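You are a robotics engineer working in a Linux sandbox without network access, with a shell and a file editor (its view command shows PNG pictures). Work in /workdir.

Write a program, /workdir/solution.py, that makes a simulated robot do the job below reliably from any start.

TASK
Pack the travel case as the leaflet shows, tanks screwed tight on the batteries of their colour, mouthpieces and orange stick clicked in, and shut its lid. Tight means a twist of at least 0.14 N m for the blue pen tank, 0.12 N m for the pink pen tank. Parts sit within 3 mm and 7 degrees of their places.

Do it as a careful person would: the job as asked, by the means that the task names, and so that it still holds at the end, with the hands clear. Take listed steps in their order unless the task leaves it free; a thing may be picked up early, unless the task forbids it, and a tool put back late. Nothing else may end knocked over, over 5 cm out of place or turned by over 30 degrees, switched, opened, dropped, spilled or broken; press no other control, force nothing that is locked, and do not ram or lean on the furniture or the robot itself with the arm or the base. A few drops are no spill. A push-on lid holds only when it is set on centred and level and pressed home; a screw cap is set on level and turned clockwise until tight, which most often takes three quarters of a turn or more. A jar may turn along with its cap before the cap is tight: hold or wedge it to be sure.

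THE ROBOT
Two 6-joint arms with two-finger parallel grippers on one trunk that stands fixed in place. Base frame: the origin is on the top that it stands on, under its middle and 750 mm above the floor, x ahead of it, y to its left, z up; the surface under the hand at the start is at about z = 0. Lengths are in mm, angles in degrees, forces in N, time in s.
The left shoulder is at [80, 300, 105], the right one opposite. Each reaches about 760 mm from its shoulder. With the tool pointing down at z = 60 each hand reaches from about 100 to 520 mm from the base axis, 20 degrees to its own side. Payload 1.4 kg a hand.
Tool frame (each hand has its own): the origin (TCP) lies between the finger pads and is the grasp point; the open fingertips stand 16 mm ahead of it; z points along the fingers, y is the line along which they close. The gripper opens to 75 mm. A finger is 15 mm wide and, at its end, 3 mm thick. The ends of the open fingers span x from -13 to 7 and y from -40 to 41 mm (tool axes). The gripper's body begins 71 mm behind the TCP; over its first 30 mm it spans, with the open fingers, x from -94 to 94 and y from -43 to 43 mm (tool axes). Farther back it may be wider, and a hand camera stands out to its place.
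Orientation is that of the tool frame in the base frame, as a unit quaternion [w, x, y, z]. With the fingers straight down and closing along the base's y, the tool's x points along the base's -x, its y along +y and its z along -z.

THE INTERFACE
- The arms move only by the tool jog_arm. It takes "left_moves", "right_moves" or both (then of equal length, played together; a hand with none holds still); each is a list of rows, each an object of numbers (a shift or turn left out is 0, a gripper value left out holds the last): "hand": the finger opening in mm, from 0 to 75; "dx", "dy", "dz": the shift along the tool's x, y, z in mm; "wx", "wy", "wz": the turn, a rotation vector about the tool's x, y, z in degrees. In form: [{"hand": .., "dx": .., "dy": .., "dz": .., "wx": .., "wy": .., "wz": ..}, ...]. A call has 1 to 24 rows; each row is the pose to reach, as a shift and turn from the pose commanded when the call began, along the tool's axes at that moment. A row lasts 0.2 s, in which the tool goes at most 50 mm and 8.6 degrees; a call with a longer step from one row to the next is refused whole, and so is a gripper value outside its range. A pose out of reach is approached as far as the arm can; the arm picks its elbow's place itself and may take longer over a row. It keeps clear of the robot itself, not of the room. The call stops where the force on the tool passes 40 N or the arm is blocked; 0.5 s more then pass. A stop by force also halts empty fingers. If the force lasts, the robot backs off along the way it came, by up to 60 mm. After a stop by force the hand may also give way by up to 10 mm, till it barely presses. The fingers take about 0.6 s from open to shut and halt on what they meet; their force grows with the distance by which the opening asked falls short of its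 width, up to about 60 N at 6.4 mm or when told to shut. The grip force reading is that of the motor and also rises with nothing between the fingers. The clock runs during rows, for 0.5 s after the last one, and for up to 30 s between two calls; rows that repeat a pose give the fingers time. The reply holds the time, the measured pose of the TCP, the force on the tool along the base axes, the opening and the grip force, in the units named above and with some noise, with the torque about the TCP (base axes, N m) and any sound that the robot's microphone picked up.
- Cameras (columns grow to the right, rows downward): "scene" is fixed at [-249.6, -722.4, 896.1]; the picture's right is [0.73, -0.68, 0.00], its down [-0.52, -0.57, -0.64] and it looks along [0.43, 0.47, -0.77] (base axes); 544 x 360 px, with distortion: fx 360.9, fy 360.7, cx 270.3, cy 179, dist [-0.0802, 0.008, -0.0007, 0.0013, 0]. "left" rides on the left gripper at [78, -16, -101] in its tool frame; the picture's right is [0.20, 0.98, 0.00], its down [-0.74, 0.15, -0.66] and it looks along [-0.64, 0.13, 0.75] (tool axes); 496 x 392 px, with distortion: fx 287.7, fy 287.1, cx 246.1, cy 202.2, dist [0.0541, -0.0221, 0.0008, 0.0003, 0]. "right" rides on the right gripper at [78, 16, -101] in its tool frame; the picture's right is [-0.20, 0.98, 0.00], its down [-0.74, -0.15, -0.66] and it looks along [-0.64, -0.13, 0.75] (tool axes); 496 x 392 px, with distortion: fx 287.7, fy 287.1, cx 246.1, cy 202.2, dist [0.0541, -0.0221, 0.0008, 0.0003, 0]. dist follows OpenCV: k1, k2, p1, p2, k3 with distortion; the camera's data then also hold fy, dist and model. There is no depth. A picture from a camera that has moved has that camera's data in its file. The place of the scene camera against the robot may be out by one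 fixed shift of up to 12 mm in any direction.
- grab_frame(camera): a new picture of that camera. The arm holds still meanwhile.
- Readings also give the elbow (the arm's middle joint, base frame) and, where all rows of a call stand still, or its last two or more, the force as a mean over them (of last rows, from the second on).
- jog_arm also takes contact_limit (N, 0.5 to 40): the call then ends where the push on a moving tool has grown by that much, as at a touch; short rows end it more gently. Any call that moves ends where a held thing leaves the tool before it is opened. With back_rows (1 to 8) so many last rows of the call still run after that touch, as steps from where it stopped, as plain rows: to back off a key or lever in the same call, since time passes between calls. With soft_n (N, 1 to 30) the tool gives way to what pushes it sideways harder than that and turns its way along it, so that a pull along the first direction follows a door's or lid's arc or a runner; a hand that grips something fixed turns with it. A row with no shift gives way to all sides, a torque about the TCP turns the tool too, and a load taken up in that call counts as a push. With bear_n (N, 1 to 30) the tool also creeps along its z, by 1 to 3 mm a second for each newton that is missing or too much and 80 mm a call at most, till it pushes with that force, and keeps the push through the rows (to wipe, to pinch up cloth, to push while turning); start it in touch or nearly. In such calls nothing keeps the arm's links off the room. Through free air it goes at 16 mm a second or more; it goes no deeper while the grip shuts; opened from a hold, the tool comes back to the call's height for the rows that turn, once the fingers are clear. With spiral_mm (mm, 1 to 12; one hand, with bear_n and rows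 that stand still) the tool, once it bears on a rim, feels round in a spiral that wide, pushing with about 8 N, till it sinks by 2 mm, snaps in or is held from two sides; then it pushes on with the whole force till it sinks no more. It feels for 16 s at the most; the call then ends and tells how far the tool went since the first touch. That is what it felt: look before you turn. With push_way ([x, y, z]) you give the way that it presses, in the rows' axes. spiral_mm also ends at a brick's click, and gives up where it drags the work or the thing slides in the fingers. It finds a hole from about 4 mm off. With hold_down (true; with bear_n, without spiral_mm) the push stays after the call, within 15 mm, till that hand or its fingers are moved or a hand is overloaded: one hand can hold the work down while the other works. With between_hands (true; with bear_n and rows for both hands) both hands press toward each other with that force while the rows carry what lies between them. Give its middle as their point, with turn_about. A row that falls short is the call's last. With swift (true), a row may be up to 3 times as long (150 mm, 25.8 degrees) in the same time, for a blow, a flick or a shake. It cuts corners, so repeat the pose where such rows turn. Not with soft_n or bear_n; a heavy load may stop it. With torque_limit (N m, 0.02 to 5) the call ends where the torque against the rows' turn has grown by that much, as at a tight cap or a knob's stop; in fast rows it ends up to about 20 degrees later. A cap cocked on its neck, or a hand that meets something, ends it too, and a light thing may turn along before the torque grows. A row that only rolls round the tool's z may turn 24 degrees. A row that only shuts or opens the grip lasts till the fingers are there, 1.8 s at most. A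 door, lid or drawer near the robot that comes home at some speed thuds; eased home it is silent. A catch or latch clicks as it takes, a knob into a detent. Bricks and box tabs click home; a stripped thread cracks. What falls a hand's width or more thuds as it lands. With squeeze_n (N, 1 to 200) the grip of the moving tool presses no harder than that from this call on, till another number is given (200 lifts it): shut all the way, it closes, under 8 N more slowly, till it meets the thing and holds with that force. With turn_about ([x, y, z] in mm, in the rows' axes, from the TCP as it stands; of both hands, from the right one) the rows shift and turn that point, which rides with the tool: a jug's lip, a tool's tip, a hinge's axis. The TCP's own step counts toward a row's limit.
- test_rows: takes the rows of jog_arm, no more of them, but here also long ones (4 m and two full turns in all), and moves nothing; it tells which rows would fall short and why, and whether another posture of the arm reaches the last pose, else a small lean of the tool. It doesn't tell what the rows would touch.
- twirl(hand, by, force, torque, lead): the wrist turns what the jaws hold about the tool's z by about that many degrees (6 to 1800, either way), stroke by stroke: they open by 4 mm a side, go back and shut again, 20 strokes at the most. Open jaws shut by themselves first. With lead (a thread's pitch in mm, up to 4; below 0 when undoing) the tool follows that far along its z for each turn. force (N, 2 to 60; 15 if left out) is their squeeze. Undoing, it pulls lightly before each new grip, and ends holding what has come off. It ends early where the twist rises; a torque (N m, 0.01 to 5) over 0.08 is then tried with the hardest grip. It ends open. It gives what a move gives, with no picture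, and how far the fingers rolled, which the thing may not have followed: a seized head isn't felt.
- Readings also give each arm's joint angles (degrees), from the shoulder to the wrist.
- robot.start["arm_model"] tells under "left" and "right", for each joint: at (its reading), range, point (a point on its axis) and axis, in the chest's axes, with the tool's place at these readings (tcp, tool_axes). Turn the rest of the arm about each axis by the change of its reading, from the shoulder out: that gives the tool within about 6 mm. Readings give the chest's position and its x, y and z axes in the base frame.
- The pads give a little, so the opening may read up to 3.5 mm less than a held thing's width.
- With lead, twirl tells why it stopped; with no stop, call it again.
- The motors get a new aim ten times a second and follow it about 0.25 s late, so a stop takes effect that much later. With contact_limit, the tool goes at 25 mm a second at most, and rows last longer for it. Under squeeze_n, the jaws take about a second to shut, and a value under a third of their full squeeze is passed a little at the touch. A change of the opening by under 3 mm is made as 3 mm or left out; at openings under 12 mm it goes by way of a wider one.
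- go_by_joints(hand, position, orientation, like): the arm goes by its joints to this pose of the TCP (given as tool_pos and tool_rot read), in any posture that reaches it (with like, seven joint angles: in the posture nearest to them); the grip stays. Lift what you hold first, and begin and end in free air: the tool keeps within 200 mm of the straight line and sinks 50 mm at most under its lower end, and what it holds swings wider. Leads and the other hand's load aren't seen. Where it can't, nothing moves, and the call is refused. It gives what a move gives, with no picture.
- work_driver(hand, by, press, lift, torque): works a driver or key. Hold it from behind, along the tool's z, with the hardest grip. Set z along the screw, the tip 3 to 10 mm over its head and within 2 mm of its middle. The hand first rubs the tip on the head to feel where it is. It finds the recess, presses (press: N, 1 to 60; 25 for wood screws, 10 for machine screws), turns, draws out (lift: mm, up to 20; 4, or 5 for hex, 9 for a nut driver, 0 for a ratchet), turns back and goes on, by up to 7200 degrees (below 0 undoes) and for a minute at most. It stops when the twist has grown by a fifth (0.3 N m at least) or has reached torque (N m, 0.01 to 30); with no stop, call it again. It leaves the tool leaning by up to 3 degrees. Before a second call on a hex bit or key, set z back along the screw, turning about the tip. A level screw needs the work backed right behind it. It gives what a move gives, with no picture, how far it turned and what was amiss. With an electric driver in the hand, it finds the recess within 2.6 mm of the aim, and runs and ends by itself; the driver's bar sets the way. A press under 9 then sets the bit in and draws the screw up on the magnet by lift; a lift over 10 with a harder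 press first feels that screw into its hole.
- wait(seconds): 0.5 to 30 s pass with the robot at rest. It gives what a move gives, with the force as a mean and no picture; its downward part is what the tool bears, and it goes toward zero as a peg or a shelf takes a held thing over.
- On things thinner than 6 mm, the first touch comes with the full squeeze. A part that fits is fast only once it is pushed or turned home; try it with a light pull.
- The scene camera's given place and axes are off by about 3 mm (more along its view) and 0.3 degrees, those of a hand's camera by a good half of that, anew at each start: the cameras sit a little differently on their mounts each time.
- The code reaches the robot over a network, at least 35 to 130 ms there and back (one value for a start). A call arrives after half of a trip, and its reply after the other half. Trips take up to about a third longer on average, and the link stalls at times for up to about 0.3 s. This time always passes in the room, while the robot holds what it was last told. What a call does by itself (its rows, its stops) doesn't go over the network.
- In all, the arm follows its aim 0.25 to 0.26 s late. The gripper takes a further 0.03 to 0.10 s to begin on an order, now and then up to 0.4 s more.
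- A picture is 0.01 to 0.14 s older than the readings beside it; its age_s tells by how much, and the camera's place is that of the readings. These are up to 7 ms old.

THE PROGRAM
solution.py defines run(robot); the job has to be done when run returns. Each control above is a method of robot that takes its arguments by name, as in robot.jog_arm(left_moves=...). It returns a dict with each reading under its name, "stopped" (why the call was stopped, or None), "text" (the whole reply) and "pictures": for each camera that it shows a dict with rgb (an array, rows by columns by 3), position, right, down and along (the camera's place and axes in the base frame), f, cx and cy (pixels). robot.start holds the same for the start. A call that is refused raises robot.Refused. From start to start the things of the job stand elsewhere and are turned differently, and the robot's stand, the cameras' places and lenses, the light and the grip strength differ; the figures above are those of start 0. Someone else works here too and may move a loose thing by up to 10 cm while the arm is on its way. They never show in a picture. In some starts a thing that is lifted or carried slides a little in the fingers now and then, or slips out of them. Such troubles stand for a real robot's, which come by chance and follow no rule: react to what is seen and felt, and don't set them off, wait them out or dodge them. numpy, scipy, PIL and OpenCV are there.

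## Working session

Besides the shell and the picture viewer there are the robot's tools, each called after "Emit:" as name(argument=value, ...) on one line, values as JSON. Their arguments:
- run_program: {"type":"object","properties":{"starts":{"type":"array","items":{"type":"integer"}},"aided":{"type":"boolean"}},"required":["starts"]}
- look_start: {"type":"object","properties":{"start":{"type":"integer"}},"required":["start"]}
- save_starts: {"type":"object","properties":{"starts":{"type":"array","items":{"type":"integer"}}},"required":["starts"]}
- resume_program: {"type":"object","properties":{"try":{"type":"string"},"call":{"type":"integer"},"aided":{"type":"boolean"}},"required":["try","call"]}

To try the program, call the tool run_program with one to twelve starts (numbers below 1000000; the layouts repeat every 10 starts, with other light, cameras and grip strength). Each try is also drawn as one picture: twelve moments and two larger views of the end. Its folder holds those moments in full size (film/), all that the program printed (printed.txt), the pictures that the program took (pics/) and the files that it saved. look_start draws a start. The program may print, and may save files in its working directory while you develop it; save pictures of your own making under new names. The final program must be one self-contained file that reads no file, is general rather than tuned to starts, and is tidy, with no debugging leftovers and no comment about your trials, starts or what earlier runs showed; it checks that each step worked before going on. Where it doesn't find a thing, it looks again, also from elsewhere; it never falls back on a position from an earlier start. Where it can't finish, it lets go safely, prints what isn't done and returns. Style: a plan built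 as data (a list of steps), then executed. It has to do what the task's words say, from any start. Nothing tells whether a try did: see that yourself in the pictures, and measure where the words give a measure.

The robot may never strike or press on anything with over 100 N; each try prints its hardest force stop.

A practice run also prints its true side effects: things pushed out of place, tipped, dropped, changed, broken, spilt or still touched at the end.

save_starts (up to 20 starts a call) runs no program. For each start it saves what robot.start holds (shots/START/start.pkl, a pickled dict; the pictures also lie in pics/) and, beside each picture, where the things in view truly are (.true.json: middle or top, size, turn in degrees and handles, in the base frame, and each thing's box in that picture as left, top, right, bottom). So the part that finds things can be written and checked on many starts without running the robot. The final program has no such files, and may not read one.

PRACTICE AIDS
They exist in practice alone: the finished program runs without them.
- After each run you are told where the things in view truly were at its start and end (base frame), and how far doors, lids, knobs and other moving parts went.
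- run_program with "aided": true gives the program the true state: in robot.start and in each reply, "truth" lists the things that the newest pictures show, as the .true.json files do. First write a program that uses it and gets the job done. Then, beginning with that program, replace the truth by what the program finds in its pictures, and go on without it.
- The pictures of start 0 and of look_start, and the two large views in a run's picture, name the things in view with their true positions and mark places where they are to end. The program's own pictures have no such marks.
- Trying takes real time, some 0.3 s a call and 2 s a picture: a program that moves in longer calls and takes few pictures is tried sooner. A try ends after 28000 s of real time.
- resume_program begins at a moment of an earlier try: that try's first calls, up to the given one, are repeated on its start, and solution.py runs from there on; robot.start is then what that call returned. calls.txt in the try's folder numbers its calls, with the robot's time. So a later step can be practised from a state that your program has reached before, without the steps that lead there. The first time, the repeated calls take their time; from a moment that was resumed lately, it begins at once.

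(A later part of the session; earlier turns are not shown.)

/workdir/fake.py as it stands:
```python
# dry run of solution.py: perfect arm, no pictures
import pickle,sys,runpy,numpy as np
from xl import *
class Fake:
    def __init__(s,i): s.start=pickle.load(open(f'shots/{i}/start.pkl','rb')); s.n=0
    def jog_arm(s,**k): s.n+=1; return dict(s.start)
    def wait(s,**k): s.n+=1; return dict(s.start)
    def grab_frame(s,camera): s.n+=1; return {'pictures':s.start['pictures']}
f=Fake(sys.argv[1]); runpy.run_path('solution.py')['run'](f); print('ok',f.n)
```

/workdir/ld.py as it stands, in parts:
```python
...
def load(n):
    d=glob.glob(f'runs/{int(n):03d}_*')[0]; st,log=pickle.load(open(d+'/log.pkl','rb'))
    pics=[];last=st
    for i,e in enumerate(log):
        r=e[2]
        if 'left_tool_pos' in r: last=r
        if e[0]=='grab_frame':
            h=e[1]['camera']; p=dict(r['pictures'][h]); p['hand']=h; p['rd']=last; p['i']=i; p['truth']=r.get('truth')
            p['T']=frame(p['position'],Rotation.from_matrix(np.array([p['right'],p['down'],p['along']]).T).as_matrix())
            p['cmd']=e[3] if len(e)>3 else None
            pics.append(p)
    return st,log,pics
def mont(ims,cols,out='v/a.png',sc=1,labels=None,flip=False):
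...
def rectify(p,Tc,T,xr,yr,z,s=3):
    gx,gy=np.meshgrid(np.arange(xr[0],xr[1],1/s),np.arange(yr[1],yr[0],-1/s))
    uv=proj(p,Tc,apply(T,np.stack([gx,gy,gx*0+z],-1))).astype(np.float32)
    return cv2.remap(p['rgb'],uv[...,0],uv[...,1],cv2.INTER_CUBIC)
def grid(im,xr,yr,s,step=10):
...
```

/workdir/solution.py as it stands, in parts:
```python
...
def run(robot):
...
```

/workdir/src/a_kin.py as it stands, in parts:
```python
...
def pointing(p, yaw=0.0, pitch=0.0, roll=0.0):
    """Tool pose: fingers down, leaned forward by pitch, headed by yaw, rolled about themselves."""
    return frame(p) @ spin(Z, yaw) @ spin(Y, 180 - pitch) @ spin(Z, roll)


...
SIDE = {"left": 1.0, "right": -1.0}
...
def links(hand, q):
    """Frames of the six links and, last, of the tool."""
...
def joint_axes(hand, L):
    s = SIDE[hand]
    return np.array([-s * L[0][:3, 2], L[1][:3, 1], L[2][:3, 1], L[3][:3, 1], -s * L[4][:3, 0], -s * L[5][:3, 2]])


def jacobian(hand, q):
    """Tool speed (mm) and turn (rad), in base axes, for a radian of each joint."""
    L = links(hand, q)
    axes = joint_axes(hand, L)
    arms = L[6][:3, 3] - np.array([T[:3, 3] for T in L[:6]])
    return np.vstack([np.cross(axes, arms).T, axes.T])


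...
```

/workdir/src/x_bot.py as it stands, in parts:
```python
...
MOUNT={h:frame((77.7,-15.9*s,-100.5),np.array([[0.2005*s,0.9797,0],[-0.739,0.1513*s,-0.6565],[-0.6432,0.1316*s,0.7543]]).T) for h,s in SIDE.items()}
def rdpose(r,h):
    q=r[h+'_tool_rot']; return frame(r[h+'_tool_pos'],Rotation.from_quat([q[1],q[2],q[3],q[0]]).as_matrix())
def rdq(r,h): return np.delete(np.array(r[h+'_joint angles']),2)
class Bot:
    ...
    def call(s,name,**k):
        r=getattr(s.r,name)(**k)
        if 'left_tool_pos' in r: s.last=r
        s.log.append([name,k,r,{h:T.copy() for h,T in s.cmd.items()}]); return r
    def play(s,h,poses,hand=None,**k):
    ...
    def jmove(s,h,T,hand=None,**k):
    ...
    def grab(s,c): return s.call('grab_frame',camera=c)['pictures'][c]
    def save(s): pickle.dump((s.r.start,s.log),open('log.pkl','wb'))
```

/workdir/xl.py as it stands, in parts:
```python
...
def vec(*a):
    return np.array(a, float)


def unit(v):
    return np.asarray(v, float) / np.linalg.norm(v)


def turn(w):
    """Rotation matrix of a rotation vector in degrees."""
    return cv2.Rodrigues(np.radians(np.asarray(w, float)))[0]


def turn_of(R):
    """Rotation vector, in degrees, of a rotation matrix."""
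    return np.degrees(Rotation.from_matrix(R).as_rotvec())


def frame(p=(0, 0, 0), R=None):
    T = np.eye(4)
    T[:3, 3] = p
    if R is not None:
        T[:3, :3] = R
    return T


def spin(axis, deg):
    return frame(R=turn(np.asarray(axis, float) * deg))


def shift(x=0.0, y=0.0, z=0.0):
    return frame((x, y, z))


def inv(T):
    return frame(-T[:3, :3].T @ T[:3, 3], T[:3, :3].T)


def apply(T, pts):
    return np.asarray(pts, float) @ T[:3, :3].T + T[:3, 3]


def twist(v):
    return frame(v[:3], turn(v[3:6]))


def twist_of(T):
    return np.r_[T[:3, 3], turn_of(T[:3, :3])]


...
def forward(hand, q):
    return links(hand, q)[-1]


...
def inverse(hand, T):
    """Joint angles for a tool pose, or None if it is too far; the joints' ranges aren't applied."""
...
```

View /workdir/v/a.png

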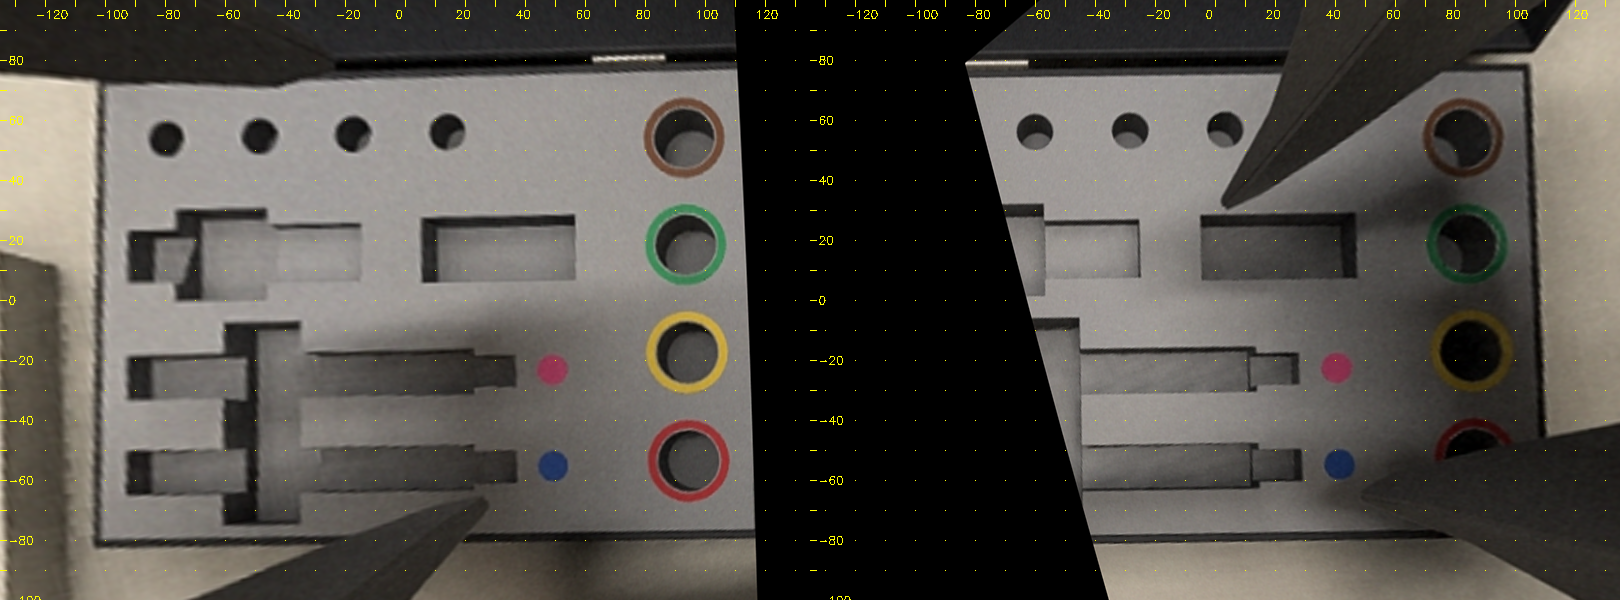

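```bash
cd /workdir; cat > src/b_vis.py <<'E'


# ---------------------------------------------------------------- pictures and edge fitting

class Picture:
    """One picture with its lens, and the camera's pose as the robot reads it."""

    def __init__(self, data):
        self.rgb = np.asarray(data["rgb"], np.float32)
        self.height, self.width = self.rgb.shape[:2]
        self.f = vec(data["f"], data.get("fy", data["f"]))
        self.c = vec(data["cx"], data["cy"])
        self.dist = np.asarray(data.get("dist", np.zeros(5)), float)
        axes = np.array([data["right"], data["down"], data["along"]], float).T
        self.pose = frame(data["position"], Rotation.from_matrix(axes).as_matrix())
        self.smooth = cv2.GaussianBlur(self.rgb, (0, 0), 0.6)
        self.depth = np.full((self.height, self.width), np.inf, np.float32)

    def pixels(self, pts):
        """Pixels of points in the camera's frame."""
        depth = np.maximum(pts[..., 2], 1.0)
        x, y = np.clip(pts[..., 0] / depth, -1.4, 1.4), np.clip(pts[..., 1] / depth, -1.4, 1.4)
        k1, k2, p1, p2, k3 = self.dist
        r2 = np.minimum(x * x + y * y, 1.6)
        k = 1 + r2 * (k1 + r2 * (k2 + r2 * k3))
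        return np.stack([x * k + 2 * p1 * x * y + p2 * (r2 + 2 * x * x),
                         y * k + p1 * (r2 + 2 * y * y) + 2 * p2 * x * y], -1) * self.f + self.c

    def rays(self, uv):
        K = np.array([[self.f[0], 0, self.c[0]], [0, self.f[1], self.c[1]], [0, 0, 1]])
        xy = cv2.undistortPoints(np.asarray(uv, float).reshape(-1, 1, 2), K, self.dist).reshape(-1, 2)
        return np.c_[xy, np.ones(len(xy))]

    def sample(self, uv, image=None):
        flat = uv.reshape(-1, 2).astype(np.float32)
        pad = -len(flat) % 1000
        flat = np.vstack([flat, np.zeros((pad, 2), np.float32)]).reshape(-1, 1000, 2)
        image = self.smooth if image is None else image
        out = cv2.remap(image, flat, None, cv2.INTER_LINEAR, borderMode=cv2.BORDER_REPLICATE)
        return out.reshape(-1, *image.shape[2:])[:uv.size // 2].reshape(uv.shape[:-1] + image.shape[2:])

    def cover(self, pts, depth=None, grow=2):
        """Enter a convex body, given in the camera's frame, as hiding what lies behind it."""
        pts = pts[pts[:, 2] > 5]
        if len(pts) < 3:
            return
        hull = cv2.convexHull(np.round(self.pixels(pts)).astype(np.int32))
        mask = np.zeros(self.depth.shape, np.uint8)
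        cv2.fillConvexPoly(mask, hull, 1)
        if grow:
            cv2.polylines(mask, [hull], True, 1, 2 * grow)
        self.depth[mask > 0] = np.minimum(self.depth[mask > 0], pts[:, 2].mean() if depth is None else depth)

    def sees(self, pts, depth=None):
        uv = self.pixels(pts)
        ok = (pts[..., 2] > 20) & (uv[..., 0] > 3) & (uv[..., 0] < self.width - 4) & (uv[..., 1] > 3) & (uv[..., 1] < self.height - 4)
        u = np.clip(np.round(uv[..., 0]).astype(int), 0, self.width - 1)
        v = np.clip(np.round(uv[..., 1]).astype(int), 0, self.height - 1)
        return ok & (self.depth[v, u] >= (pts[..., 2] if depth is None else depth))


def edges(points, along, outward, change):
    """Edge samples as rows: point, direction, the way out of the shape, and the colour's change on that way."""
    points = np.atleast_2d(points)
    return np.hstack([points] + [np.broadcast_to(a, points.shape) for a in (along, outward, change)])


def straight_edge(a, b, outward, change, step=2.5, trim=1.0):
    a, b = np.asarray(a, float), np.asarray(b, float)
    length = np.linalg.norm(b - a)
    s = np.linspace(trim, length - trim, max(2, round(length / step)))
    return edges(a + np.outer(s, (b - a) / length), (b - a) / length, outward, change)


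def round_edge(centre, radius, change, count=24):
    a = np.arange(count) * 2 * np.pi / count
    out = np.c_[np.cos(a), np.sin(a), 0 * a]
    return edges(np.asarray(centre) + radius * out, np.cross(Z, out), out, change)


def moved(T, E):
    R = T[:3, :3].T
    return np.hstack([apply(T, E[:, :3]), E[:, 3:6] @ R, E[:, 6:9] @ R, E[:, 9:]])


def edge_normals(pic, E):
    """Pixels of edge samples in the camera's frame, and their outward normals in the picture."""
    uv = pic.pixels(E[:, :3])
    t = pic.pixels(E[:, :3] + 0.1 * E[:, 3:6]) - uv
    n = np.c_[-t[:, 1], t[:, 0]] / (np.linalg.norm(t, axis=1, keepdims=True) + 1e-12)
    side = np.sum((pic.pixels(E[:, :3] + 0.1 * E[:, 6:9]) - uv) * n, 1)
    return uv, n * np.where(side < 0, -1.0, 1.0)[:, None]


def edge_response(pic, uv, n, change, reach):
    """For each sample, how well the picture shows its change of colour at each half pixel along the normal."""
    s = np.arange(-reach - 1, reach + 1.01, 0.5)
    colours = pic.sample(uv[:, None] + n[:, None] * s[None, :, None])
    step = colours[:, 4:] - colours[:, :-4]
    size = np.linalg.norm(change, axis=1)
    known = size > 0
    way = change / np.maximum(size, 1e-9)[:, None]
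    slope = np.where(known[:, None], np.einsum("nkc,nc->nk", step, way), np.linalg.norm(step, axis=2))
    light = np.maximum(colours[:, 4:], colours[:, :-4]).max(2) + 15
    return s[2:-2], slope, slope / light


def find_edges(pic, E, reach, least=0.07):
    """The picture's edge points that match edge samples given in the camera's frame."""
    uv, n = edge_normals(pic, E)
    s, slope, contrast = edge_response(pic, uv, n, E[:, 9:12], reach)
    peak = (slope[:, 1:-1] >= slope[:, :-2]) & (slope[:, 1:-1] > slope[:, 2:]) & (contrast[:, 1:-1] > least)
    merit = peak * np.sqrt(np.clip(contrast[:, 1:-1], 0, 0.5)) * np.exp(-0.5 * (s[1:-1] / (0.7 * reach)) ** 2)
    k, rows = merit.argmax(1) + 1, np.arange(len(E))
    a, b, c = slope[rows, k - 1], slope[rows, k], slope[rows, k + 1]
    found = merit.max(1) > 0
    offset = s[k] + 0.25 * np.clip((a - c) / np.minimum(a - 2 * b + c, -1e-6), -1, 1)
    return uv + n * offset[:, None], n, found * np.clip(contrast[rows, k] / 0.25, 0, 1)


class Fit:
    """A body's pose in the camera's frame, what the picture tells of it (in the body's axes), and the share of edges met."""

    def __init__(self, pose, info, share, count):
        self.pose, self.info, self.share, self.count = pose, info, share, count


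def fit_pose(pic, outline, start, prior_info, prior=None, reaches=(8, 5, 3, 2, 2)):
    """Move a body from start till its outline(pose) lies on the picture's edges, held near prior by prior_info."""
    pose, prior = start, start if prior is None else prior
    info, share, count = np.zeros((6, 6)), 0.0, 0
    nudges = [twist(0.01 * e) for e in np.eye(6)]
    for reach in reaches:
        E = outline(pose)
        if len(E) < 6:
            return Fit(pose, np.zeros((6, 6)), 0.0, 0)
        target, n, weight = find_edges(pic, moved(pose, E), reach)
        for scale in (0.5 * reach, 0.35 * reach, 0.25 * reach):
            uv = pic.pixels(apply(pose, E[:, :3]))
            J = np.array([np.sum((pic.pixels(apply(pose @ D, E[:, :3])) - uv) * n, 1) / 0.01 for D in nudges]).T
            miss = np.sum((target - uv) * n, 1)
            w = weight / (1 + (miss / scale) ** 2) ** 2 / EDGE_NOISE ** 2
            info = J.T @ (J * w[:, None])
            pull = prior_info @ twist_of(inv(prior) @ pose)
            pose = pose @ twist(np.linalg.solve(info + prior_info, J.T @ (w * miss) - pull))
        met = (weight > 0) & (np.abs(miss) < 0.8)
        share, count = float(met.mean()), int(met.sum())
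    return Fit(pose, info, share, count)


def loose(*sigmas):
    return np.diag(1.0 / np.square(np.asarray(sigmas, float)))


EDGE_NOISE = 0.7
E
cat > mk.sh <<'E'
#!/bin/bash
# mk.sh [exp file]: build xl.py (for analysis) and solution.py (experiment)
cat src/[a-w]_*.py src/x_bot.py > xl.py
[ -n "$1" ] && cat xl.py $1 > solution.py
true
E
chmod +x mk.sh; ./mk.sh
cat > case_ba.py <<'E'
from ld import *
st,log,P=load(6)
L0=dict(rx=87,ry1=54,ry2=18,ry3=-18,ry4=-54,ro=13.3,ri=10,dx=43,dy1=-23,dy2=-55,dr=5,c1=-87,c2=-55,c3=-23,c4=9,cy=56,cr=6,
 kx0=-1,kx1=50.5,ky0=6,ky1=28,px0=-100,px1=-83,px2=-53,px3=-21,pa0=8,pa1=26,pb0=2,pb1=32,pc0=7.5,pc1=26.5,
 s0=-100,s1=16,s2=31,sy1=-23,sy2=-55,sw=7.5,sm=5,h0=-67,h1=-42,hy0=-73,hy1=-6,fx=110,fy=77.5,fx0=-110,fy0=-77.5)
W=vec(1,1,1)
def model(L):
    g=type('o',(),L); E=[];F=[]
    def add(e,f): E.append(e);F.append(np.full(len(e),f))
    for y,c in ((g.ry1,(.3,.8,1)),(g.ry2,(1,.1,.7)),(g.ry3,(-.4,-.1,1)),(g.ry4,(0,1,1))):
        add(round_edge((g.rx,y,22),g.ro,vec(*c),32),0)
    add(round_edge((g.dx,g.dy1,22),g.dr,vec(-.4,1,.5),16),0); add(round_edge((g.dx,g.dy2,22),g.dr,vec(1,.8,.1),16),0)
    for y in (g.ry1,g.ry2,g.ry3,g.ry4): add(round_edge((g.rx,y,22),g.ri,W,24),1)
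    for x in (g.c1,g.c2,g.c3,g.c4): add(round_edge((x,g.cy,22),g.cr,W,20),0)
    def poly(pts,ns,f=1,ch=W):
        for a,b,n in zip(pts,pts[1:]+pts[:1],ns):
            if n:
                a=vec(*a,22);b=vec(*b,22);t=unit(b-a);s=(np.arange(n)+1)/(n+1)
                add(edges(a+np.outer(s,b-a),t,np.cross(t,Z),ch),f)
    poly([(g.kx0,g.ky0),(g.kx1,g.ky0),(g.kx1,g.ky1),(g.kx0,g.ky1)],[16,8,16,8])
    poly([(g.px0,g.pa0),(g.px1,g.pa0),(g.px1,g.pb0),(g.px2,g.pb0),(g.px2,g.pc0),(g.px3,g.pc0),(g.px3,g.pc1),(g.px2,g.pc1),(g.px2,g.pb1),(g.px1,g.pb1),(g.px1,g.pa1),(g.px0,g.pa1)],[6,2,10,2,10,6,10,2,10,2,6,6])
    for y in (g.sy1,g.sy2):
        poly([(g.h0,y+g.sw),(g.s0,y+g.sw),(g.s0,y-g.sw),(g.h0,y-g.sw)],[10,6,10,0])
        poly([(g.h1,y-g.sw),(g.s1,y-g.sw),(g.s1,y-g.sm),(g.s2,y-g.sm),(g.s2,y+g.sm),(g.s1,y+g.sm),(g.s1,y+g.sw),(g.h1,y+g.sw)],[18,1,5,4,5,1,18,0])
    poly([(g.h0,g.sy2-g.sw),(g.h0,g.hy0),(g.h1,g.hy0),(g.h1,g.sy2-g.sw),(g.h1,g.sy2+g.sw),(g.h1,g.sy1-g.sw),(g.h1,g.sy1+g.sw),(g.h1,g.hy1),(g.h0,g.hy1),(g.h0,g.sy1+g.sw),(g.h0,g.sy1-g.sw),(g.h0,g.sy2+g.sw)],[3,8,3,0,6,0,3,8,3,0,6,0])
    poly([(g.fx0,g.fy0),(g.fx,g.fy0),(g.fx,g.fy),(g.fx0,g.fy)],[50,36,50,36],0,-W)
    return np.vstack(E),np.concatenate(F)
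def vis(pic,pose,E,F):
    eye=inv(pose)[:3,3]; d=eye-E[:,:3]; d/=np.linalg.norm(d,axis=1,keepdims=True)
    return pic.sees(apply(pose,E[:,:3]))&((F==0)|(np.sum(d*E[:,6:9],1)<-0.15))
def fingers(pic,h):
    m=np.zeros(pic.depth.shape,np.uint8)
    for poly in ([(165,140),(172,150),(140,345),(0,392),(0,270),(130,165)],[(325,170),(337,175),(445,290),(496,392),(300,392),(305,210)],[(0,392),(130,335),(240,320),(496,330),(496,392)]):
        p=np.array(poly); 
        if h=='right': p=np.c_[492-p[:,0],p[:,1]]
        cv2.fillPoly(m,[p.astype(np.int32)],1)
    pic.depth[cv2.dilate(m,np.ones((9,9),np.uint8))>0]=0
def search(pic,E,F,pose):
    v=vis(pic,pose,E,F); e=E[v]; best=(-1,None)
    for yw in (-4,-2,0,2,4):
      for dx in np.arange(-24,25,2.):
        for dy in np.arange(-24,25,2.):
            T=pose@shift(dx,dy)@spin(Z,yw); m=moved(T,e[::3]); uv,n=edge_normals(pic,m)
            s,sl,c=edge_response(pic,uv,n,m[:,9:],1.5); sc=(np.clip(c.max(1),0,.3)*pic.sees(m[:,:3])).sum()
            if sc>best[0]: best=(sc,T)
    return best[1]
if __name__=='__main__':
    T0=shift(216,-208)@spin(Z,-93); E,F=model(L0); V=[]
    for i in list(range(10,36))+list(range(58,68)):
        pic=Picture(P[i]); fingers(pic,P[i]['hand'])
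        T=search(pic,E,F,inv(pic.pose)@T0)
        f=fit_pose(pic,lambda T:E[vis(pic,T,E,F)],T,loose(30,30,30,6,6,6),reaches=(8,8,6,5,4,3,3,2))
        V.append([i,pic,f.pose,f.share])
    print([(v[0],round(v[3],2)) for v in V])
    pickle.dump([(v[0],v[2],v[3]) for v in V],open('case_v.pkl','wb'))
E
time python3 case_ba.py
```

```text
[(10, 0.79), (11, 0.75), (12, 0.71), (13, 0.74), (14, 0.72), (15, 0.72), (16, 0.74), (17, 0.68), (18, 0.76), (19, 0.72), (20, 0.69), (21, 0.69), (22, 0.69), (23, 0.71), (24, 0.69), (25, 0.63), (26, 0.6), (27, 0.65), (28, 0.61), (29, 0.65), (30, 0.75), (31, 0.71), (32, 0.61), (33, 0.63), (34, 0.68), (35, 0.75), (58, 0.22), (59, 0.16), (60, 0.27), (61, 0.22), (62, 0.18), (63, 0.21), (64, 0.12), (65, 0.17), (66, 0.15), (67, 0.13)]
real	0m48.886s
user	0m48.582s
sys	0m0.364s
```

```bash
cd /workdir; cat > case_ba2.py <<'E'
from case_ba import *
V=[[i,Picture(P[i]),T] for i,T,s in pickle.load(open('case_v.pkl','rb')) if s>0.5]
for i,pic,T in V: fingers(pic,'right')
keys=list(L0); x=np.array([L0[k] for k in keys],float); x0=x.copy()
nud=[twist(0.01*e) for e in np.eye(6)]
for it,reach in enumerate((4,3,3,2,2,2,2,2,2)):
    E,F=model(dict(zip(keys,x))); dE=[(model(dict(zip(keys,x+0.01*e)))[0][:,:3]) for e in np.eye(len(x))]
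    n=len(x); H=np.zeros((n+6*len(V),)*2); g=np.zeros(len(H)); ms=[]
    for j,(i,pic,T) in enumerate(V):
        v=vis(pic,T,E,F); t,nr,w=find_edges(pic,moved(T,E[v]),reach); uv=pic.pixels(apply(T,E[v,:3]))
        J=np.array([np.sum((pic.pixels(apply(T,d[v]))-uv)*nr,1)/.01 for d in dE]+[np.sum((pic.pixels(apply(T@D,E[v,:3]))-uv)*nr,1)/.01 for D in nud]).T
        m=np.sum((t-uv)*nr,1); w=w/(1+(m/(0.3*reach))**2)**2; idx=np.r_[np.arange(n),n+6*j+np.arange(6)]
        H[np.ix_(idx,idx)]+=J.T@(J*w[:,None]); g[idx]+=J.T@(w*m); ms.append(m[w>.2])
    H[:n,:n]+=np.eye(n)*0.01; g[:n]-=0.01*(x-x0)
    for a,b,val in (('fx','fx0',0),('fy','fy0',0),('ry1','ry4',None)):
        c=np.zeros(len(H)); c[keys.index(a)]=1; c[keys.index(b)]=1 if val==0 else -1
        r=(0 if val==0 else 108)-c[:n]@x; H+=1e5*np.outer(c,c); g+=1e5*c*r
    d=np.linalg.solve(H,g); x+=d[:n]
    for j in range(len(V)): V[j][2]=V[j][2]@twist(d[n+6*j:n+6*j+6])
print(np.concatenate(ms).std()); print({k:round(float(v),2) for k,v in zip(keys,x)})
pickle.dump((dict(zip(keys,x)),[(v[0],v[2]) for v in V]),open('case_l.pkl','wb'))
xr,yr=(-120,120),(-88,88); S=4
st_=[];
for i,pic,T in V:
    im=rectify(P[i],np.eye(4),T,xr,yr,22,S).astype(float)
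    gx,gy=np.meshgrid(np.arange(xr[0],xr[1],1/S),np.arange(yr[1],yr[0],-1/S))
    im[~pic.sees(apply(T,np.stack([gx,gy,gx*0+22],-1)))]=np.nan; st_.append(im.astype(np.float32))
im=np.nan_to_num(np.nanmean(st_,0)); mont([grid(np.clip(im*1.4,0,255).astype(np.uint8),xr,yr,S)],1)
E
python3 case_ba2.py 2>&1 | tail -3
```

```text
0.1762879524671208
{'rx': 88.07, 'ry1': 54.02, 'ry2': 18.03, 'ry3': -17.93, 'ry4': -53.98, 'ro': 13.48, 'ri': 9.77, 'dx': 43.07, 'dy1': -23.0, 'dy2': -54.99, 'dr': 4.97, 'c1': -87.97, 'c2': -55.97, 'c3': -23.97, 'c4': 8.03, 'cy': 57.97, 'cr': 6.05, 'kx0': -0.91, 'kx1': 51.01, 'ky0': 6.0, 'ky1': 28.9, 'px0': -100.95, 'px1': -84.55, 'px2': -53.26, 'px3': -21.35, 'pa0': 8.0, 'pa1': 26.94, 'pb0': 2.0, 'pb1': 33.44, 'pc0': 7.5, 'pc1': 27.74, 's0': -100.98, 's1': 16.48, 's2': 30.7, 'sy1': -23.07, 'sy2': -55.04, 'sw': 7.53, 'sm': 5.29, 'h0': -67.94, 'h1': -41.86, 'hy0': -73.07, 'hy1': -5.05, 'fx': 109.28, 'fy': 76.88, 'fx0': -109.28, 'fy0': -76.88}
```

View /workdir/v/a.png

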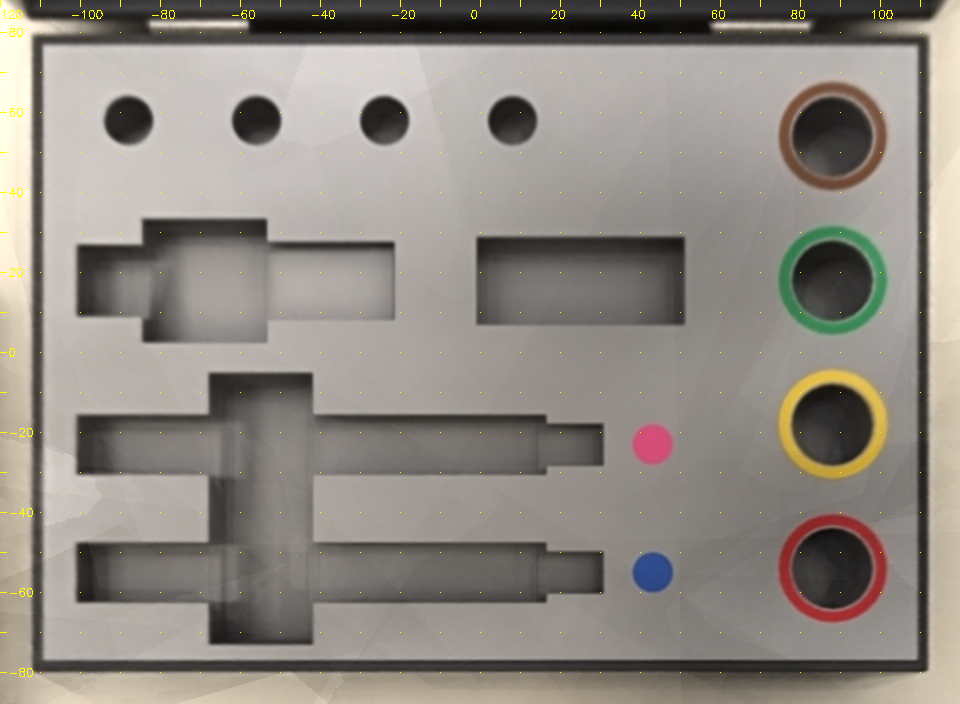

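```bash
cd /workdir
cat > err1.py <<'E'
from case_ba import *
L,V=pickle.load(open('case_l.pkl','rb'))
L.update(ky0=7,pa0=9,pb0=2.5,pc0=8.25); E,F=model(L)
T0=shift(216,-208)@spin(Z,-93)
def search2(pic,pose):
    best=(-1,None)
    for rz in (-4,0,4):
      for rx in np.arange(-9,9.1,.75):
        for ry in np.arange(-9,9.1,.75):
            T=frame(R=turn((rx,ry,rz)))@pose; e=E[F==0][::2]; m=moved(T,e); uv,n=edge_normals(pic,m)
            s,sl,c=edge_response(pic,uv,n,m[:,9:],2); sc=(np.clip(c.max(1),0,.3)*pic.sees(m[:,:3])).sum()
            if sc>best[0]: best=(sc,T)
    return best[1]
out=[]
for i in list(range(10,36))+list(range(58,68)):
    h=P[i]['hand']; pic=Picture(P[i]); fingers(pic,h)
    T=dict(V)[i] if h=='right' else search2(pic,inv(pic.pose)@T0)
    f=fit_pose(pic,lambda T:E[vis(pic,T,E,F)],T,loose(30,30,30,6,6,6),reaches=(10,8,8,6,6,5,4,3,3,2,2) if h=='left' else (2,2))
    out.append((i,h,f.pose,f.info,f.share))
    q=inverse(h,pic.pose@inv(MOUNT[h])); Tt=T0@inv(f.pose)@inv(MOUNT[h]); Tr=forward(h,q)
    if h=='left' or i%2: print(i,'%.2f'%f.share,q.round(0),'dq',(inverse(h,Tt)-q).round(1),'dp',(Tt[:3,3]-Tr[:3,3]).round(1),turn_of(Tt[:3,:3]@Tr[:3,:3].T).round(1))
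pickle.dump(out,open('case_f.pkl','wb'))
print(np.sqrt(np.diag(np.linalg.inv(f.info))))
E
python3 err1.py
```

```text
11 1.00 [ 46. -35. 127.  81. 101. -54.] dq [ 2.6 -0.8  0.5 -0.6  0.9  3.6] dp [-2.5  4.2 -0.3] [ 0.9 -1.4 -1. ]
13 1.00 [ 50. -10. 123.  71.  95. -51.] dq [ 1.3 -0.7  0.8 -1.4  0.6  2.6] dp [-1.7  3.6 -1.6] [ 0.7 -1.6 -1.2]
15 0.98 [ 31. -17. 127.  71.  91. -44.] dq [ 0.5 -1.2  1.  -1.4  0.2  1.8] dp [-0.   2.1 -1.4] [ 0.7 -1.6 -1.2]
17 1.00 [ 28. -15. 120.  73.  84. -27.] dq [ 0.8 -1.4  1.1 -1.5  0.7  1.5] dp [ 0.1  1.6 -1.2] [ 0.3 -1.7 -0.8]
19 1.00 [ 55.   0. 115.  67.  99. -14.] dq [ 0.8 -0.3  0.7 -1.4  0.9  2. ] dp [-0.2  3.3 -2.4] [ 0.5 -1.5 -1.2]
21 0.97 [ 24.  -3. 120.  70.  98.  14.] dq [-0.2 -1.6  1.4 -1.7  0.4  1. ] dp [ 0.9 -0.7 -2. ] [ 0.4 -2.  -1.1]
23 1.00 [ 47. -24. 122.  70.  95.  19.] dq [ 1.3 -1.1  0.8 -1.   1.2  2.1] dp [-0.3  2.1 -0.6] [ 0.6 -1.6 -1. ]
25 1.00 [  9. -24. 131.  70.  80.  36.] dq [-0.3 -2.2  1.4 -1.   0.5  0.5] dp [-0.7 -2.  -1.6] [-0.2 -1.8 -0.8]
27 1.00 [ 10. -28. 133.  66.  83.  48.] dq [-0.2 -2.3  1.2 -0.7  0.6  0.6] dp [-1.  -2.  -0.5] [-0.1 -1.8 -0.8]
29 1.00 [ 17. -36. 132.  72.  97.  63.] dq [-0.  -2.5  1.1 -0.3  0.7  1. ] dp [-1.3 -2.2  0.2] [ 0.1 -1.9 -1.1]
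31 1.00 [  5. -27. 136.  70.  81.  71.] dq [-0.6 -2.8  1.5 -0.5  0.5  0.2] dp [-2.3 -2.8 -1. ] [-0.3 -1.9 -0.8]
33 1.00 [  8. -27. 127.  76.  91.  73.] dq [-0.3 -2.7  1.4 -0.6  0.5  0.5] dp [-2.2 -2.6 -0.3] [-0.2 -2.  -0.9]
35 0.98 [ 32.  -1. 112.  81.  92. 100.] dq [ 0.5 -2.   1.9 -1.7  0.7  1.6] dp [-0.3 -0.7 -1.5] [ 0.2 -2.2 -1. ]
58 0.91 [ 60.  20.  79.  62.  70. -25.] dq [-2.7  2.8 -3.   6.4 -0.8 -5. ] dp [11.2 18.8 -7.1] [ 4.1  1.8 -2.1]
59 0.92 [ 72.  43.  48.  70.  86. -20.] dq [-2.6  2.1 -2.3  5.7 -0.9 -4.7] dp [16.3 21.8 -8.5] [ 5.   1.2 -2.2]
60 0.93 [ 65.  44.  45.  80.  76. -19.] dq [-2.5  3.4 -4.8  7.2 -0.3 -4.7] dp [13.7 20.9 -4.8] [ 4.2  1.7 -2.1]
61 0.93 [ 73.  24.  77.  58.  90. -16.] dq [-3.1  1.5 -1.1  4.9 -1.3 -5.1] dp [16.2 21.9 -8.3] [ 5.2  1.4 -2.2]
62 0.95 [73. 49. 32. 83. 90. -5.] dq [-2.5  2.2 -2.7  5.8 -0.7 -4.6] dp [15.6 22.4 -6.8] [ 5.1  1.2 -2.2]
63 0.93 [74. 19. 82. 56. 94.  2.] dq [-3.   1.2 -0.4  4.4 -1.4 -5.2] dp [15.  22.4 -9. ] [ 5.4  1.1 -2.3]
64 0.95 [74. 23. 80. 54. 95. 11.] dq [-2.6  1.2 -0.6  4.6 -1.3 -4.9] dp [12.8 22.3 -8.9] [ 5.4  1.2 -2.5]
65 0.98 [72. 39. 48. 74. 89. 24.] dq [-2.2  2.  -2.1  5.6 -0.7 -4.6] dp [12.4 22.1 -8. ] [ 5.2  1.2 -2.4]
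66 0.98 [74. 29. 72. 54. 95. 29.] dq [-2.6  1.3 -0.6  4.6 -1.3 -4.7] dp [ 14.2  23.5 -11.9] [ 5.6  1.1 -2.2]
67 0.97 [ 80.  29.  64.  72. 106.  56.] dq [-2.5  0.6  0.6  3.6 -0.9 -4.7] dp [13.8 23.5 -8.9] [ 5.9  1.1 -2.1]
[0.11 0.14 0.14 0.08 0.07 0.05]
```

```bash
cd /workdir; cat > err2.py <<'E'
from ld import *
st,log,P=load(6); M=pickle.load(open('case_f.pkl','rb'))
T0=shift(216,-208)@spin(Z,-93)
def grav(h,q):
    L=links(h,q); ax=joint_axes(h,L); t=np.zeros(6)
    for k,m,c in ((1,1.3,(0,0,132)),(2,1.0,(-50,0,120)),(3,.45,(-20,0,60)),(4,.4,(0,0,10)),(5,.7,(0,0,70))):
        p=apply(L[k],c)
        for j in range(k+1): t[j]+=ax[j]@np.cross(p-L[j][:3,3],(0,0,-9.81e-3*m))
    return t
def fit(h,use,show=False):
    D=[(inverse(h,P[i]['T']@inv(MOUNT[h])),T,np.linalg.cholesky(I).T,i) for i,hh,T,I,s in M if hh==h]
    G=[grav(h,d[0]) for d in D]
    F=[]
    for d in D:
        r=P[d[3]]['rd']; F.append(inverse(h,P[d[3]]['cmd'][h])-d[0])
    def pred(x,k):
        q=D[k][0]
        Tt=twist(x[12:18])@forward(h,q+x[:6]+x[18:24]*G[k]+x[24:30]*np.tanh(F[k]*5)+x[30:36]*F[k])@MOUNT[h]@twist(x[6:12])
        return inv(Tt)@T0@twist((x[36],x[37],0,0,0,x[38]))
    sig=np.r_[[5]*6,[1.5]*3,[.2]*3,[10*use[0]]*3,[2*use[0]]*3,[2*use[1]]*6,[use[2]]*6,[use[3]]*6,.4,.4,.3]+1e-6
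    def res(x): return np.concatenate([d[2]@twist_of(inv(d[1])@pred(x*sig,k)) for k,d in enumerate(D)]+[x])
    o=least_squares(res,np.zeros(39)); x=o.x*sig
    e=np.array([twist_of(inv(d[1])@pred(x,k)) for k,d in enumerate(D)])
    print(h,use,'cost %.0f'%(2*o.cost),'n',6*len(D),'rms',e.std(0))
    if show: print('   off',x[:6],'cam',x[6:12],'\n   base',x[12:18],'grav',x[18:24],'\n   play',x[24:30],'lag',x[30:36],x[36:])
if __name__=='__main__':
  for h in SIDE:
    for use in ((0,0,0,0),(1,0,0,0),(0,1,0,0),(1,1,0,0),(0,1,1,0),(1,1,1,1)): fit(h,use,use in((0,1,0,0),(1,1,1,1)))
E
python3 err2.py
```

```text
left (0, 0, 0, 0) cost 3715 n 60 rms [0.44 0.81 0.31 0.16 0.18 0.11]
left (1, 0, 0, 0) cost 3423 n 60 rms [0.46 0.76 0.33 0.21 0.16 0.1 ]
left (0, 1, 0, 0) cost 3326 n 60 rms [0.56 0.79 0.38 0.22 0.2  0.11]
   off [-2.33  0.45 -0.79  3.99 -0.9  -3.2 ] cam [ 0.15 -0.27 -2.37  0.29  0.36  0.32] 
   base [ 0.  0. -0. -0.  0. -0.] grav [-0.    0.04  0.15  0.41 -0.03  0.  ] 
   play [-0. -0.  0. -0.  0. -0.] lag [-0. -0.  0. -0. -0. -0.] [-2.98 -1.36  1.32]
left (1, 1, 0, 0) cost 3010 n 60 rms [0.44 0.75 0.33 0.27 0.13 0.12]
left (0, 1, 1, 0) cost 902 n 60 rms [0.27 0.44 0.19 0.09 0.19 0.06]
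left (1, 1, 1, 1) cost 460 n 60 rms [0.22 0.36 0.24 0.12 0.07 0.06]
   off [-2.48 -1.87 -2.5   6.3  -1.28 -2.56] cam [ 0.65  1.25 -4.63 -0.13  0.01 -0.01] 
   base [ 11.03  -1.87 -17.53   0.63  -0.64  -1.96] grav [0.   0.12 0.36 0.07 1.33 0.  ] 
   play [-0.15  0.06  0.06 -0.04  0.11  0.13] lag [-0.23  0.02  0.15  0.17 -0.66 -0.7 ] [-0.   -0.02  0.07]
right (0, 0, 0, 0) cost 14342 n 156 rms [0.39 0.6  0.48 0.2  0.22 0.17]
right (1, 0, 0, 0) cost 9083 n 156 rms [0.38 0.55 0.31 0.19 0.21 0.16]
right (0, 1, 0, 0) cost 8983 n 156 rms [0.38 0.48 0.32 0.17 0.19 0.17]
   off [ 0.21 -1.01 -0.44 -1.75  0.13  0.33] cam [-0.93  1.95  0.08 -0.22 -0.01  0.04] 
   base [ 0. -0.  0. -0.  0.  0.] grav [-0.    0.13  0.25  0.56  0.06  0.  ] 
   play [ 0.  0.  0. -0.  0. -0.] lag [-0.  0. -0. -0.  0.  0.] [-1.69  3.31  0.75]
right (1, 1, 0, 0) cost 6636 n 156 rms [0.37 0.44 0.29 0.12 0.12 0.17]
right (0, 1, 1, 0) cost 7152 n 156 rms [0.34 0.42 0.32 0.17 0.18 0.17]
right (1, 1, 1, 1) cost 3548 n 156 rms [0.29 0.29 0.31 0.09 0.09 0.16]
   off [-0.18  0.62 -1.43 -1.27  0.17  0.33] cam [-1.37 -1.31  3.75 -0.22  0.05  0.12] 
   base [-2.11  1.59  0.96  0.18 -1.36 -0.41] grav [ 0.    0.07  0.29  0.69  1.89 -0.  ] 
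   play [-0.2  -0.21 -0.16 -0.19 -0.17 -0.46] lag [0.52 0.66 0.43 0.38 0.32 1.65] [0.   0.   0.01]
```

```bash
cd /workdir; cat > ctl1.py <<'E'
from ld import *
from err2 import grav
st,log,P=load(6)
for h in SIDE:
    A=[];prev=rdq(st,h)
    for n,k,r,c in log:
        if n=='jog_arm' and h+'_moves' in k:
            q=inverse(h,rdpose(r,h)); qc=inverse(h,c[h]); w=np.r_[np.array(r[h+'_force'])*1e-3,r[h+'_wrist_torque']]
            A.append(np.r_[qc-q,q-prev,jacobian(h,q).T@w,grav(h,q)]); prev=q
    A=np.array(A); print(h,len(A))
    for j in range(6):
        e,d,t,g=A[:,j],A[:,6+j],A[:,12+j],A[:,18+j]
        c=np.linalg.lstsq(np.c_[np.sign(d),d,d*0+1,g],e,rcond=None)[0]; k=np.linalg.lstsq(np.c_[e,e*0+1],t,rcond=None)[0]
        print(j+1,'lag rms %.2f'%e.std(),'sign,d,const,grav',c.round(3),'resid %.2f'%(e-np.c_[np.sign(d),d,d*0+1,g]@c).std(),'| tau rms %.2f = %.1f Nm/rad + %.2f resid %.2f'%(t.std(),k[0]*57.3,k[1],(t-k[0]*e-k[1]).std()))
E
python3 ctl1.py
cat > exp/e2.py <<'E'
def run(robot):
    b=Bot(robot); rng=np.random.default_rng(2); h='right'
    try:
        b.jmove(h,pointing((420,-420,170),-15,15)); b.jmove(h,pointing((250,-480,190),-40,15))
        b.jmove(h,pointing((220,-400,190),-30,15)); b.jmove(h,pointing((210,-220,170),20,10))
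        T0=pointing((225,-190,90),30,0); b.jmove(h,T0)
        for k in range(4): b.call('wait',seconds=1)
        b.grab(h)
        q0=inverse(h,T0)
        for mode in range(4):
            for rep in range(5):
                q=q0+rng.uniform(-1,1,6)*3
                b.jmove(h,forward(h,q))
                amp=vec(.5,.5,.5,1.2,1.2,1.2)
                if mode==1: b.play(h,[forward(h,q+amp*a) for a in (1.5,-1.5,1.2,-1.2,.9,-.9,.6,-.6,.3,0)])
                if mode==2: b.play(h,[forward(h,q+amp*a) for a in (1.5,1.5,-1.2,-1.2,.9,.9,-.7,-.7,.5,.5,-.3,0)])
                if mode==3:
                    for it in range(4):
                        e=q-inverse(h,b.pose(h)); b.play(h,[forward(h,inverse(h,b.cmd[h])+e)])
                if mode==0: b.call('wait',seconds=2)
                b.log[-1].append((mode,q)); b.grab(h)
        b.jmove(h,T0)
        for j in range(6):
            for s in [1]*8+[-1]*12:
                q=inverse(h,b.cmd[h]); q[j]+=s*(.12 if j<3 else .3); b.play(h,[forward(h,q)]); b.log[-1].append((10+j,q))
    finally: b.save()
E
./mk.sh exp/e2.py; python3 fake.py 1; rm -f log.pkl
```

```text
left 31
1 lag rms 0.18 sign,d,const,grav [ 0.11 -0.   -0.02  0.  ] resid 0.14 | tau rms 0.34 = -13.6 Nm/rad + 0.02 resid 0.33
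2 lag rms 0.35 sign,d,const,grav [ 0.18  0.01  0.02 -0.02] resid 0.23 | tau rms 0.60 = 41.9 Nm/rad + 0.18 resid 0.55
3 lag rms 0.35 sign,d,const,grav [ 0.19  0.    0.79 -0.14] resid 0.25 | tau rms 1.34 = -121.6 Nm/rad + 0.20 resid 1.12
4 lag rms 0.29 sign,d,const,grav [ 0.14  0.01  0.03 -0.07] resid 0.22 | tau rms 1.04 = 75.1 Nm/rad + 0.08 resid 0.96
5 lag rms 0.23 sign,d,const,grav [ 0.13  0.01 -0.06 -0.2 ] resid 0.13 | tau rms 0.11 = 6.0 Nm/rad + 0.01 resid 0.11
6 lag rms 0.30 sign,d,const,grav [ 0.39 -0.   -0.17 -0.  ] resid 0.22 | tau rms 0.10 = -3.2 Nm/rad + 0.01 resid 0.10
right 54
1 lag rms 0.26 sign,d,const,grav [0.11 0.   0.05 0.  ] resid 0.18 | tau rms 0.25 = -19.0 Nm/rad + 0.00 resid 0.24
2 lag rms 0.31 sign,d,const,grav [ 0.19 -0.   -0.24  0.05] resid 0.21 | tau rms 0.38 = 26.9 Nm/rad + 0.06 resid 0.36
3 lag rms 0.31 sign,d,const,grav [ 0.22  0.    0.36 -0.08] resid 0.20 | tau rms 1.11 = -86.7 Nm/rad + -0.08 resid 1.01
4 lag rms 0.29 sign,d,const,grav [0.14 0.01 0.04 0.15] resid 0.22 | tau rms 0.71 = 11.4 Nm/rad + -0.05 resid 0.71
5 lag rms 0.31 sign,d,const,grav [ 0.15  0.01  0.01 -0.11] resid 0.21 | tau rms 0.19 = 6.2 Nm/rad + 0.02 resid 0.19
6 lag rms 0.25 sign,d,const,grav [ 0.17  0.   -0.01 -0.  ] resid 0.19 | tau rms 0.09 = -6.4 Nm/rad + 0.01 resid 0.09
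ok 211
```

Emit:
run_program(starts=[1], aided=true)

```text
start 1: the program ran to its end; ended at 179 s after 206 calls; force stops 0; side effects: none; picture: runs/007_start1/film.png
truly, at the start (base frame, mm): travel case middle [216.0, -208.0, 11.0], turned -93.0 degrees; blue pen battery middle [215.0, 110.0, 41.0], turned -90.0 degrees; pink pen battery middle [215.0, 60.0, 41.0], turned -90.0 degrees; white wall plug middle [205.0, -15.0, 27.0], turned -180.0 degrees; short car plug middle [119.0, -474.0, 21.0], turned 161.0 degrees; tobacco refill middle [204.0, -527.0, 27.0], turned -109.0 degrees; brass pen coil middle [173.0, -468.0, 18.0], turned -109.0 degrees; vanilla refill middle [219.0, -484.0, 27.0], turned -109.0 degrees; brass pen coil middle [158.0, -511.0, 18.0], turned -109.0 degrees; cherry refill middle [189.0, -571.0, 27.0], turned -109.0 degrees; brass pen coil middle [143.0, -555.0, 18.0], turned -109.0 degrees; blue pen tank middle [168.0, 60.0, 31.0], turned -90.0 degrees; black mouthpiece middle [120.0, 110.0, 24.0], turned -90.0 degrees; pink pen tank middle [168.0, 110.0, 31.0], turned -90.0 degrees; black mouthpiece middle [120.0, 60.0, 24.0], turned -90.0 degrees; orange charging stick middle [130.0, -15.0, 29.0], turned 180.0 degrees
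truly, at the end (base frame, mm): travel case middle [216.0, -208.0, 11.0], turned -93.0 degrees; blue pen battery middle [215.0, 110.0, 41.0], turned -90.0 degrees; pink pen battery middle [215.0, 60.0, 41.0], turned -90.0 degrees; white wall plug middle [205.0, -15.0, 27.0], turned -180.0 degrees; short car plug middle [119.0, -474.0, 21.0], turned 161.0 degrees; tobacco refill middle [204.0, -527.0, 27.0], turned -109.0 degrees; brass pen coil middle [158.0, -511.0, 18.0], turned -109.0 degrees; cherry refill middle [189.0, -571.0, 27.0], turned -109.0 degrees; brass pen coil middle [143.0, -555.0, 18.0], turned -109.0 degrees; blue pen tank middle [168.0, 60.0, 31.0], turned -90.0 degrees; black mouthpiece middle [120.0, 110.0, 24.0], turned -90.0 degrees; pink pen tank middle [168.0, 110.0, 31.0], turned -90.0 degrees; black mouthpiece middle [120.0, 60.0, 24.0], turned -90.0 degrees; orange charging stick middle [130.0, -15.0, 29.0], turned 180.0 degrees; blue staff t-shirt middle [234.0, 350.0, 41.0], its own corners (two of the hem, then the upper outer ends) [[232.0, 481.0, 4.0], [257.0, 331.0, 2.0], [127.0, 446.0, 1.0], [298.0, 434.0, 1.0]], the middle of its top edge [208.0, 220.0, 7.0], 13% lying open; travel case lid middle [352.0, -214.0, 88.0], turned to 112.0 degrees (shut 0.0, open 112.0)
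truly, parts that move: travel case lid turns from 0 (shut) to 112 (open) degrees: 112 at the start, 112 to 112 on the way, 112 at the end
```

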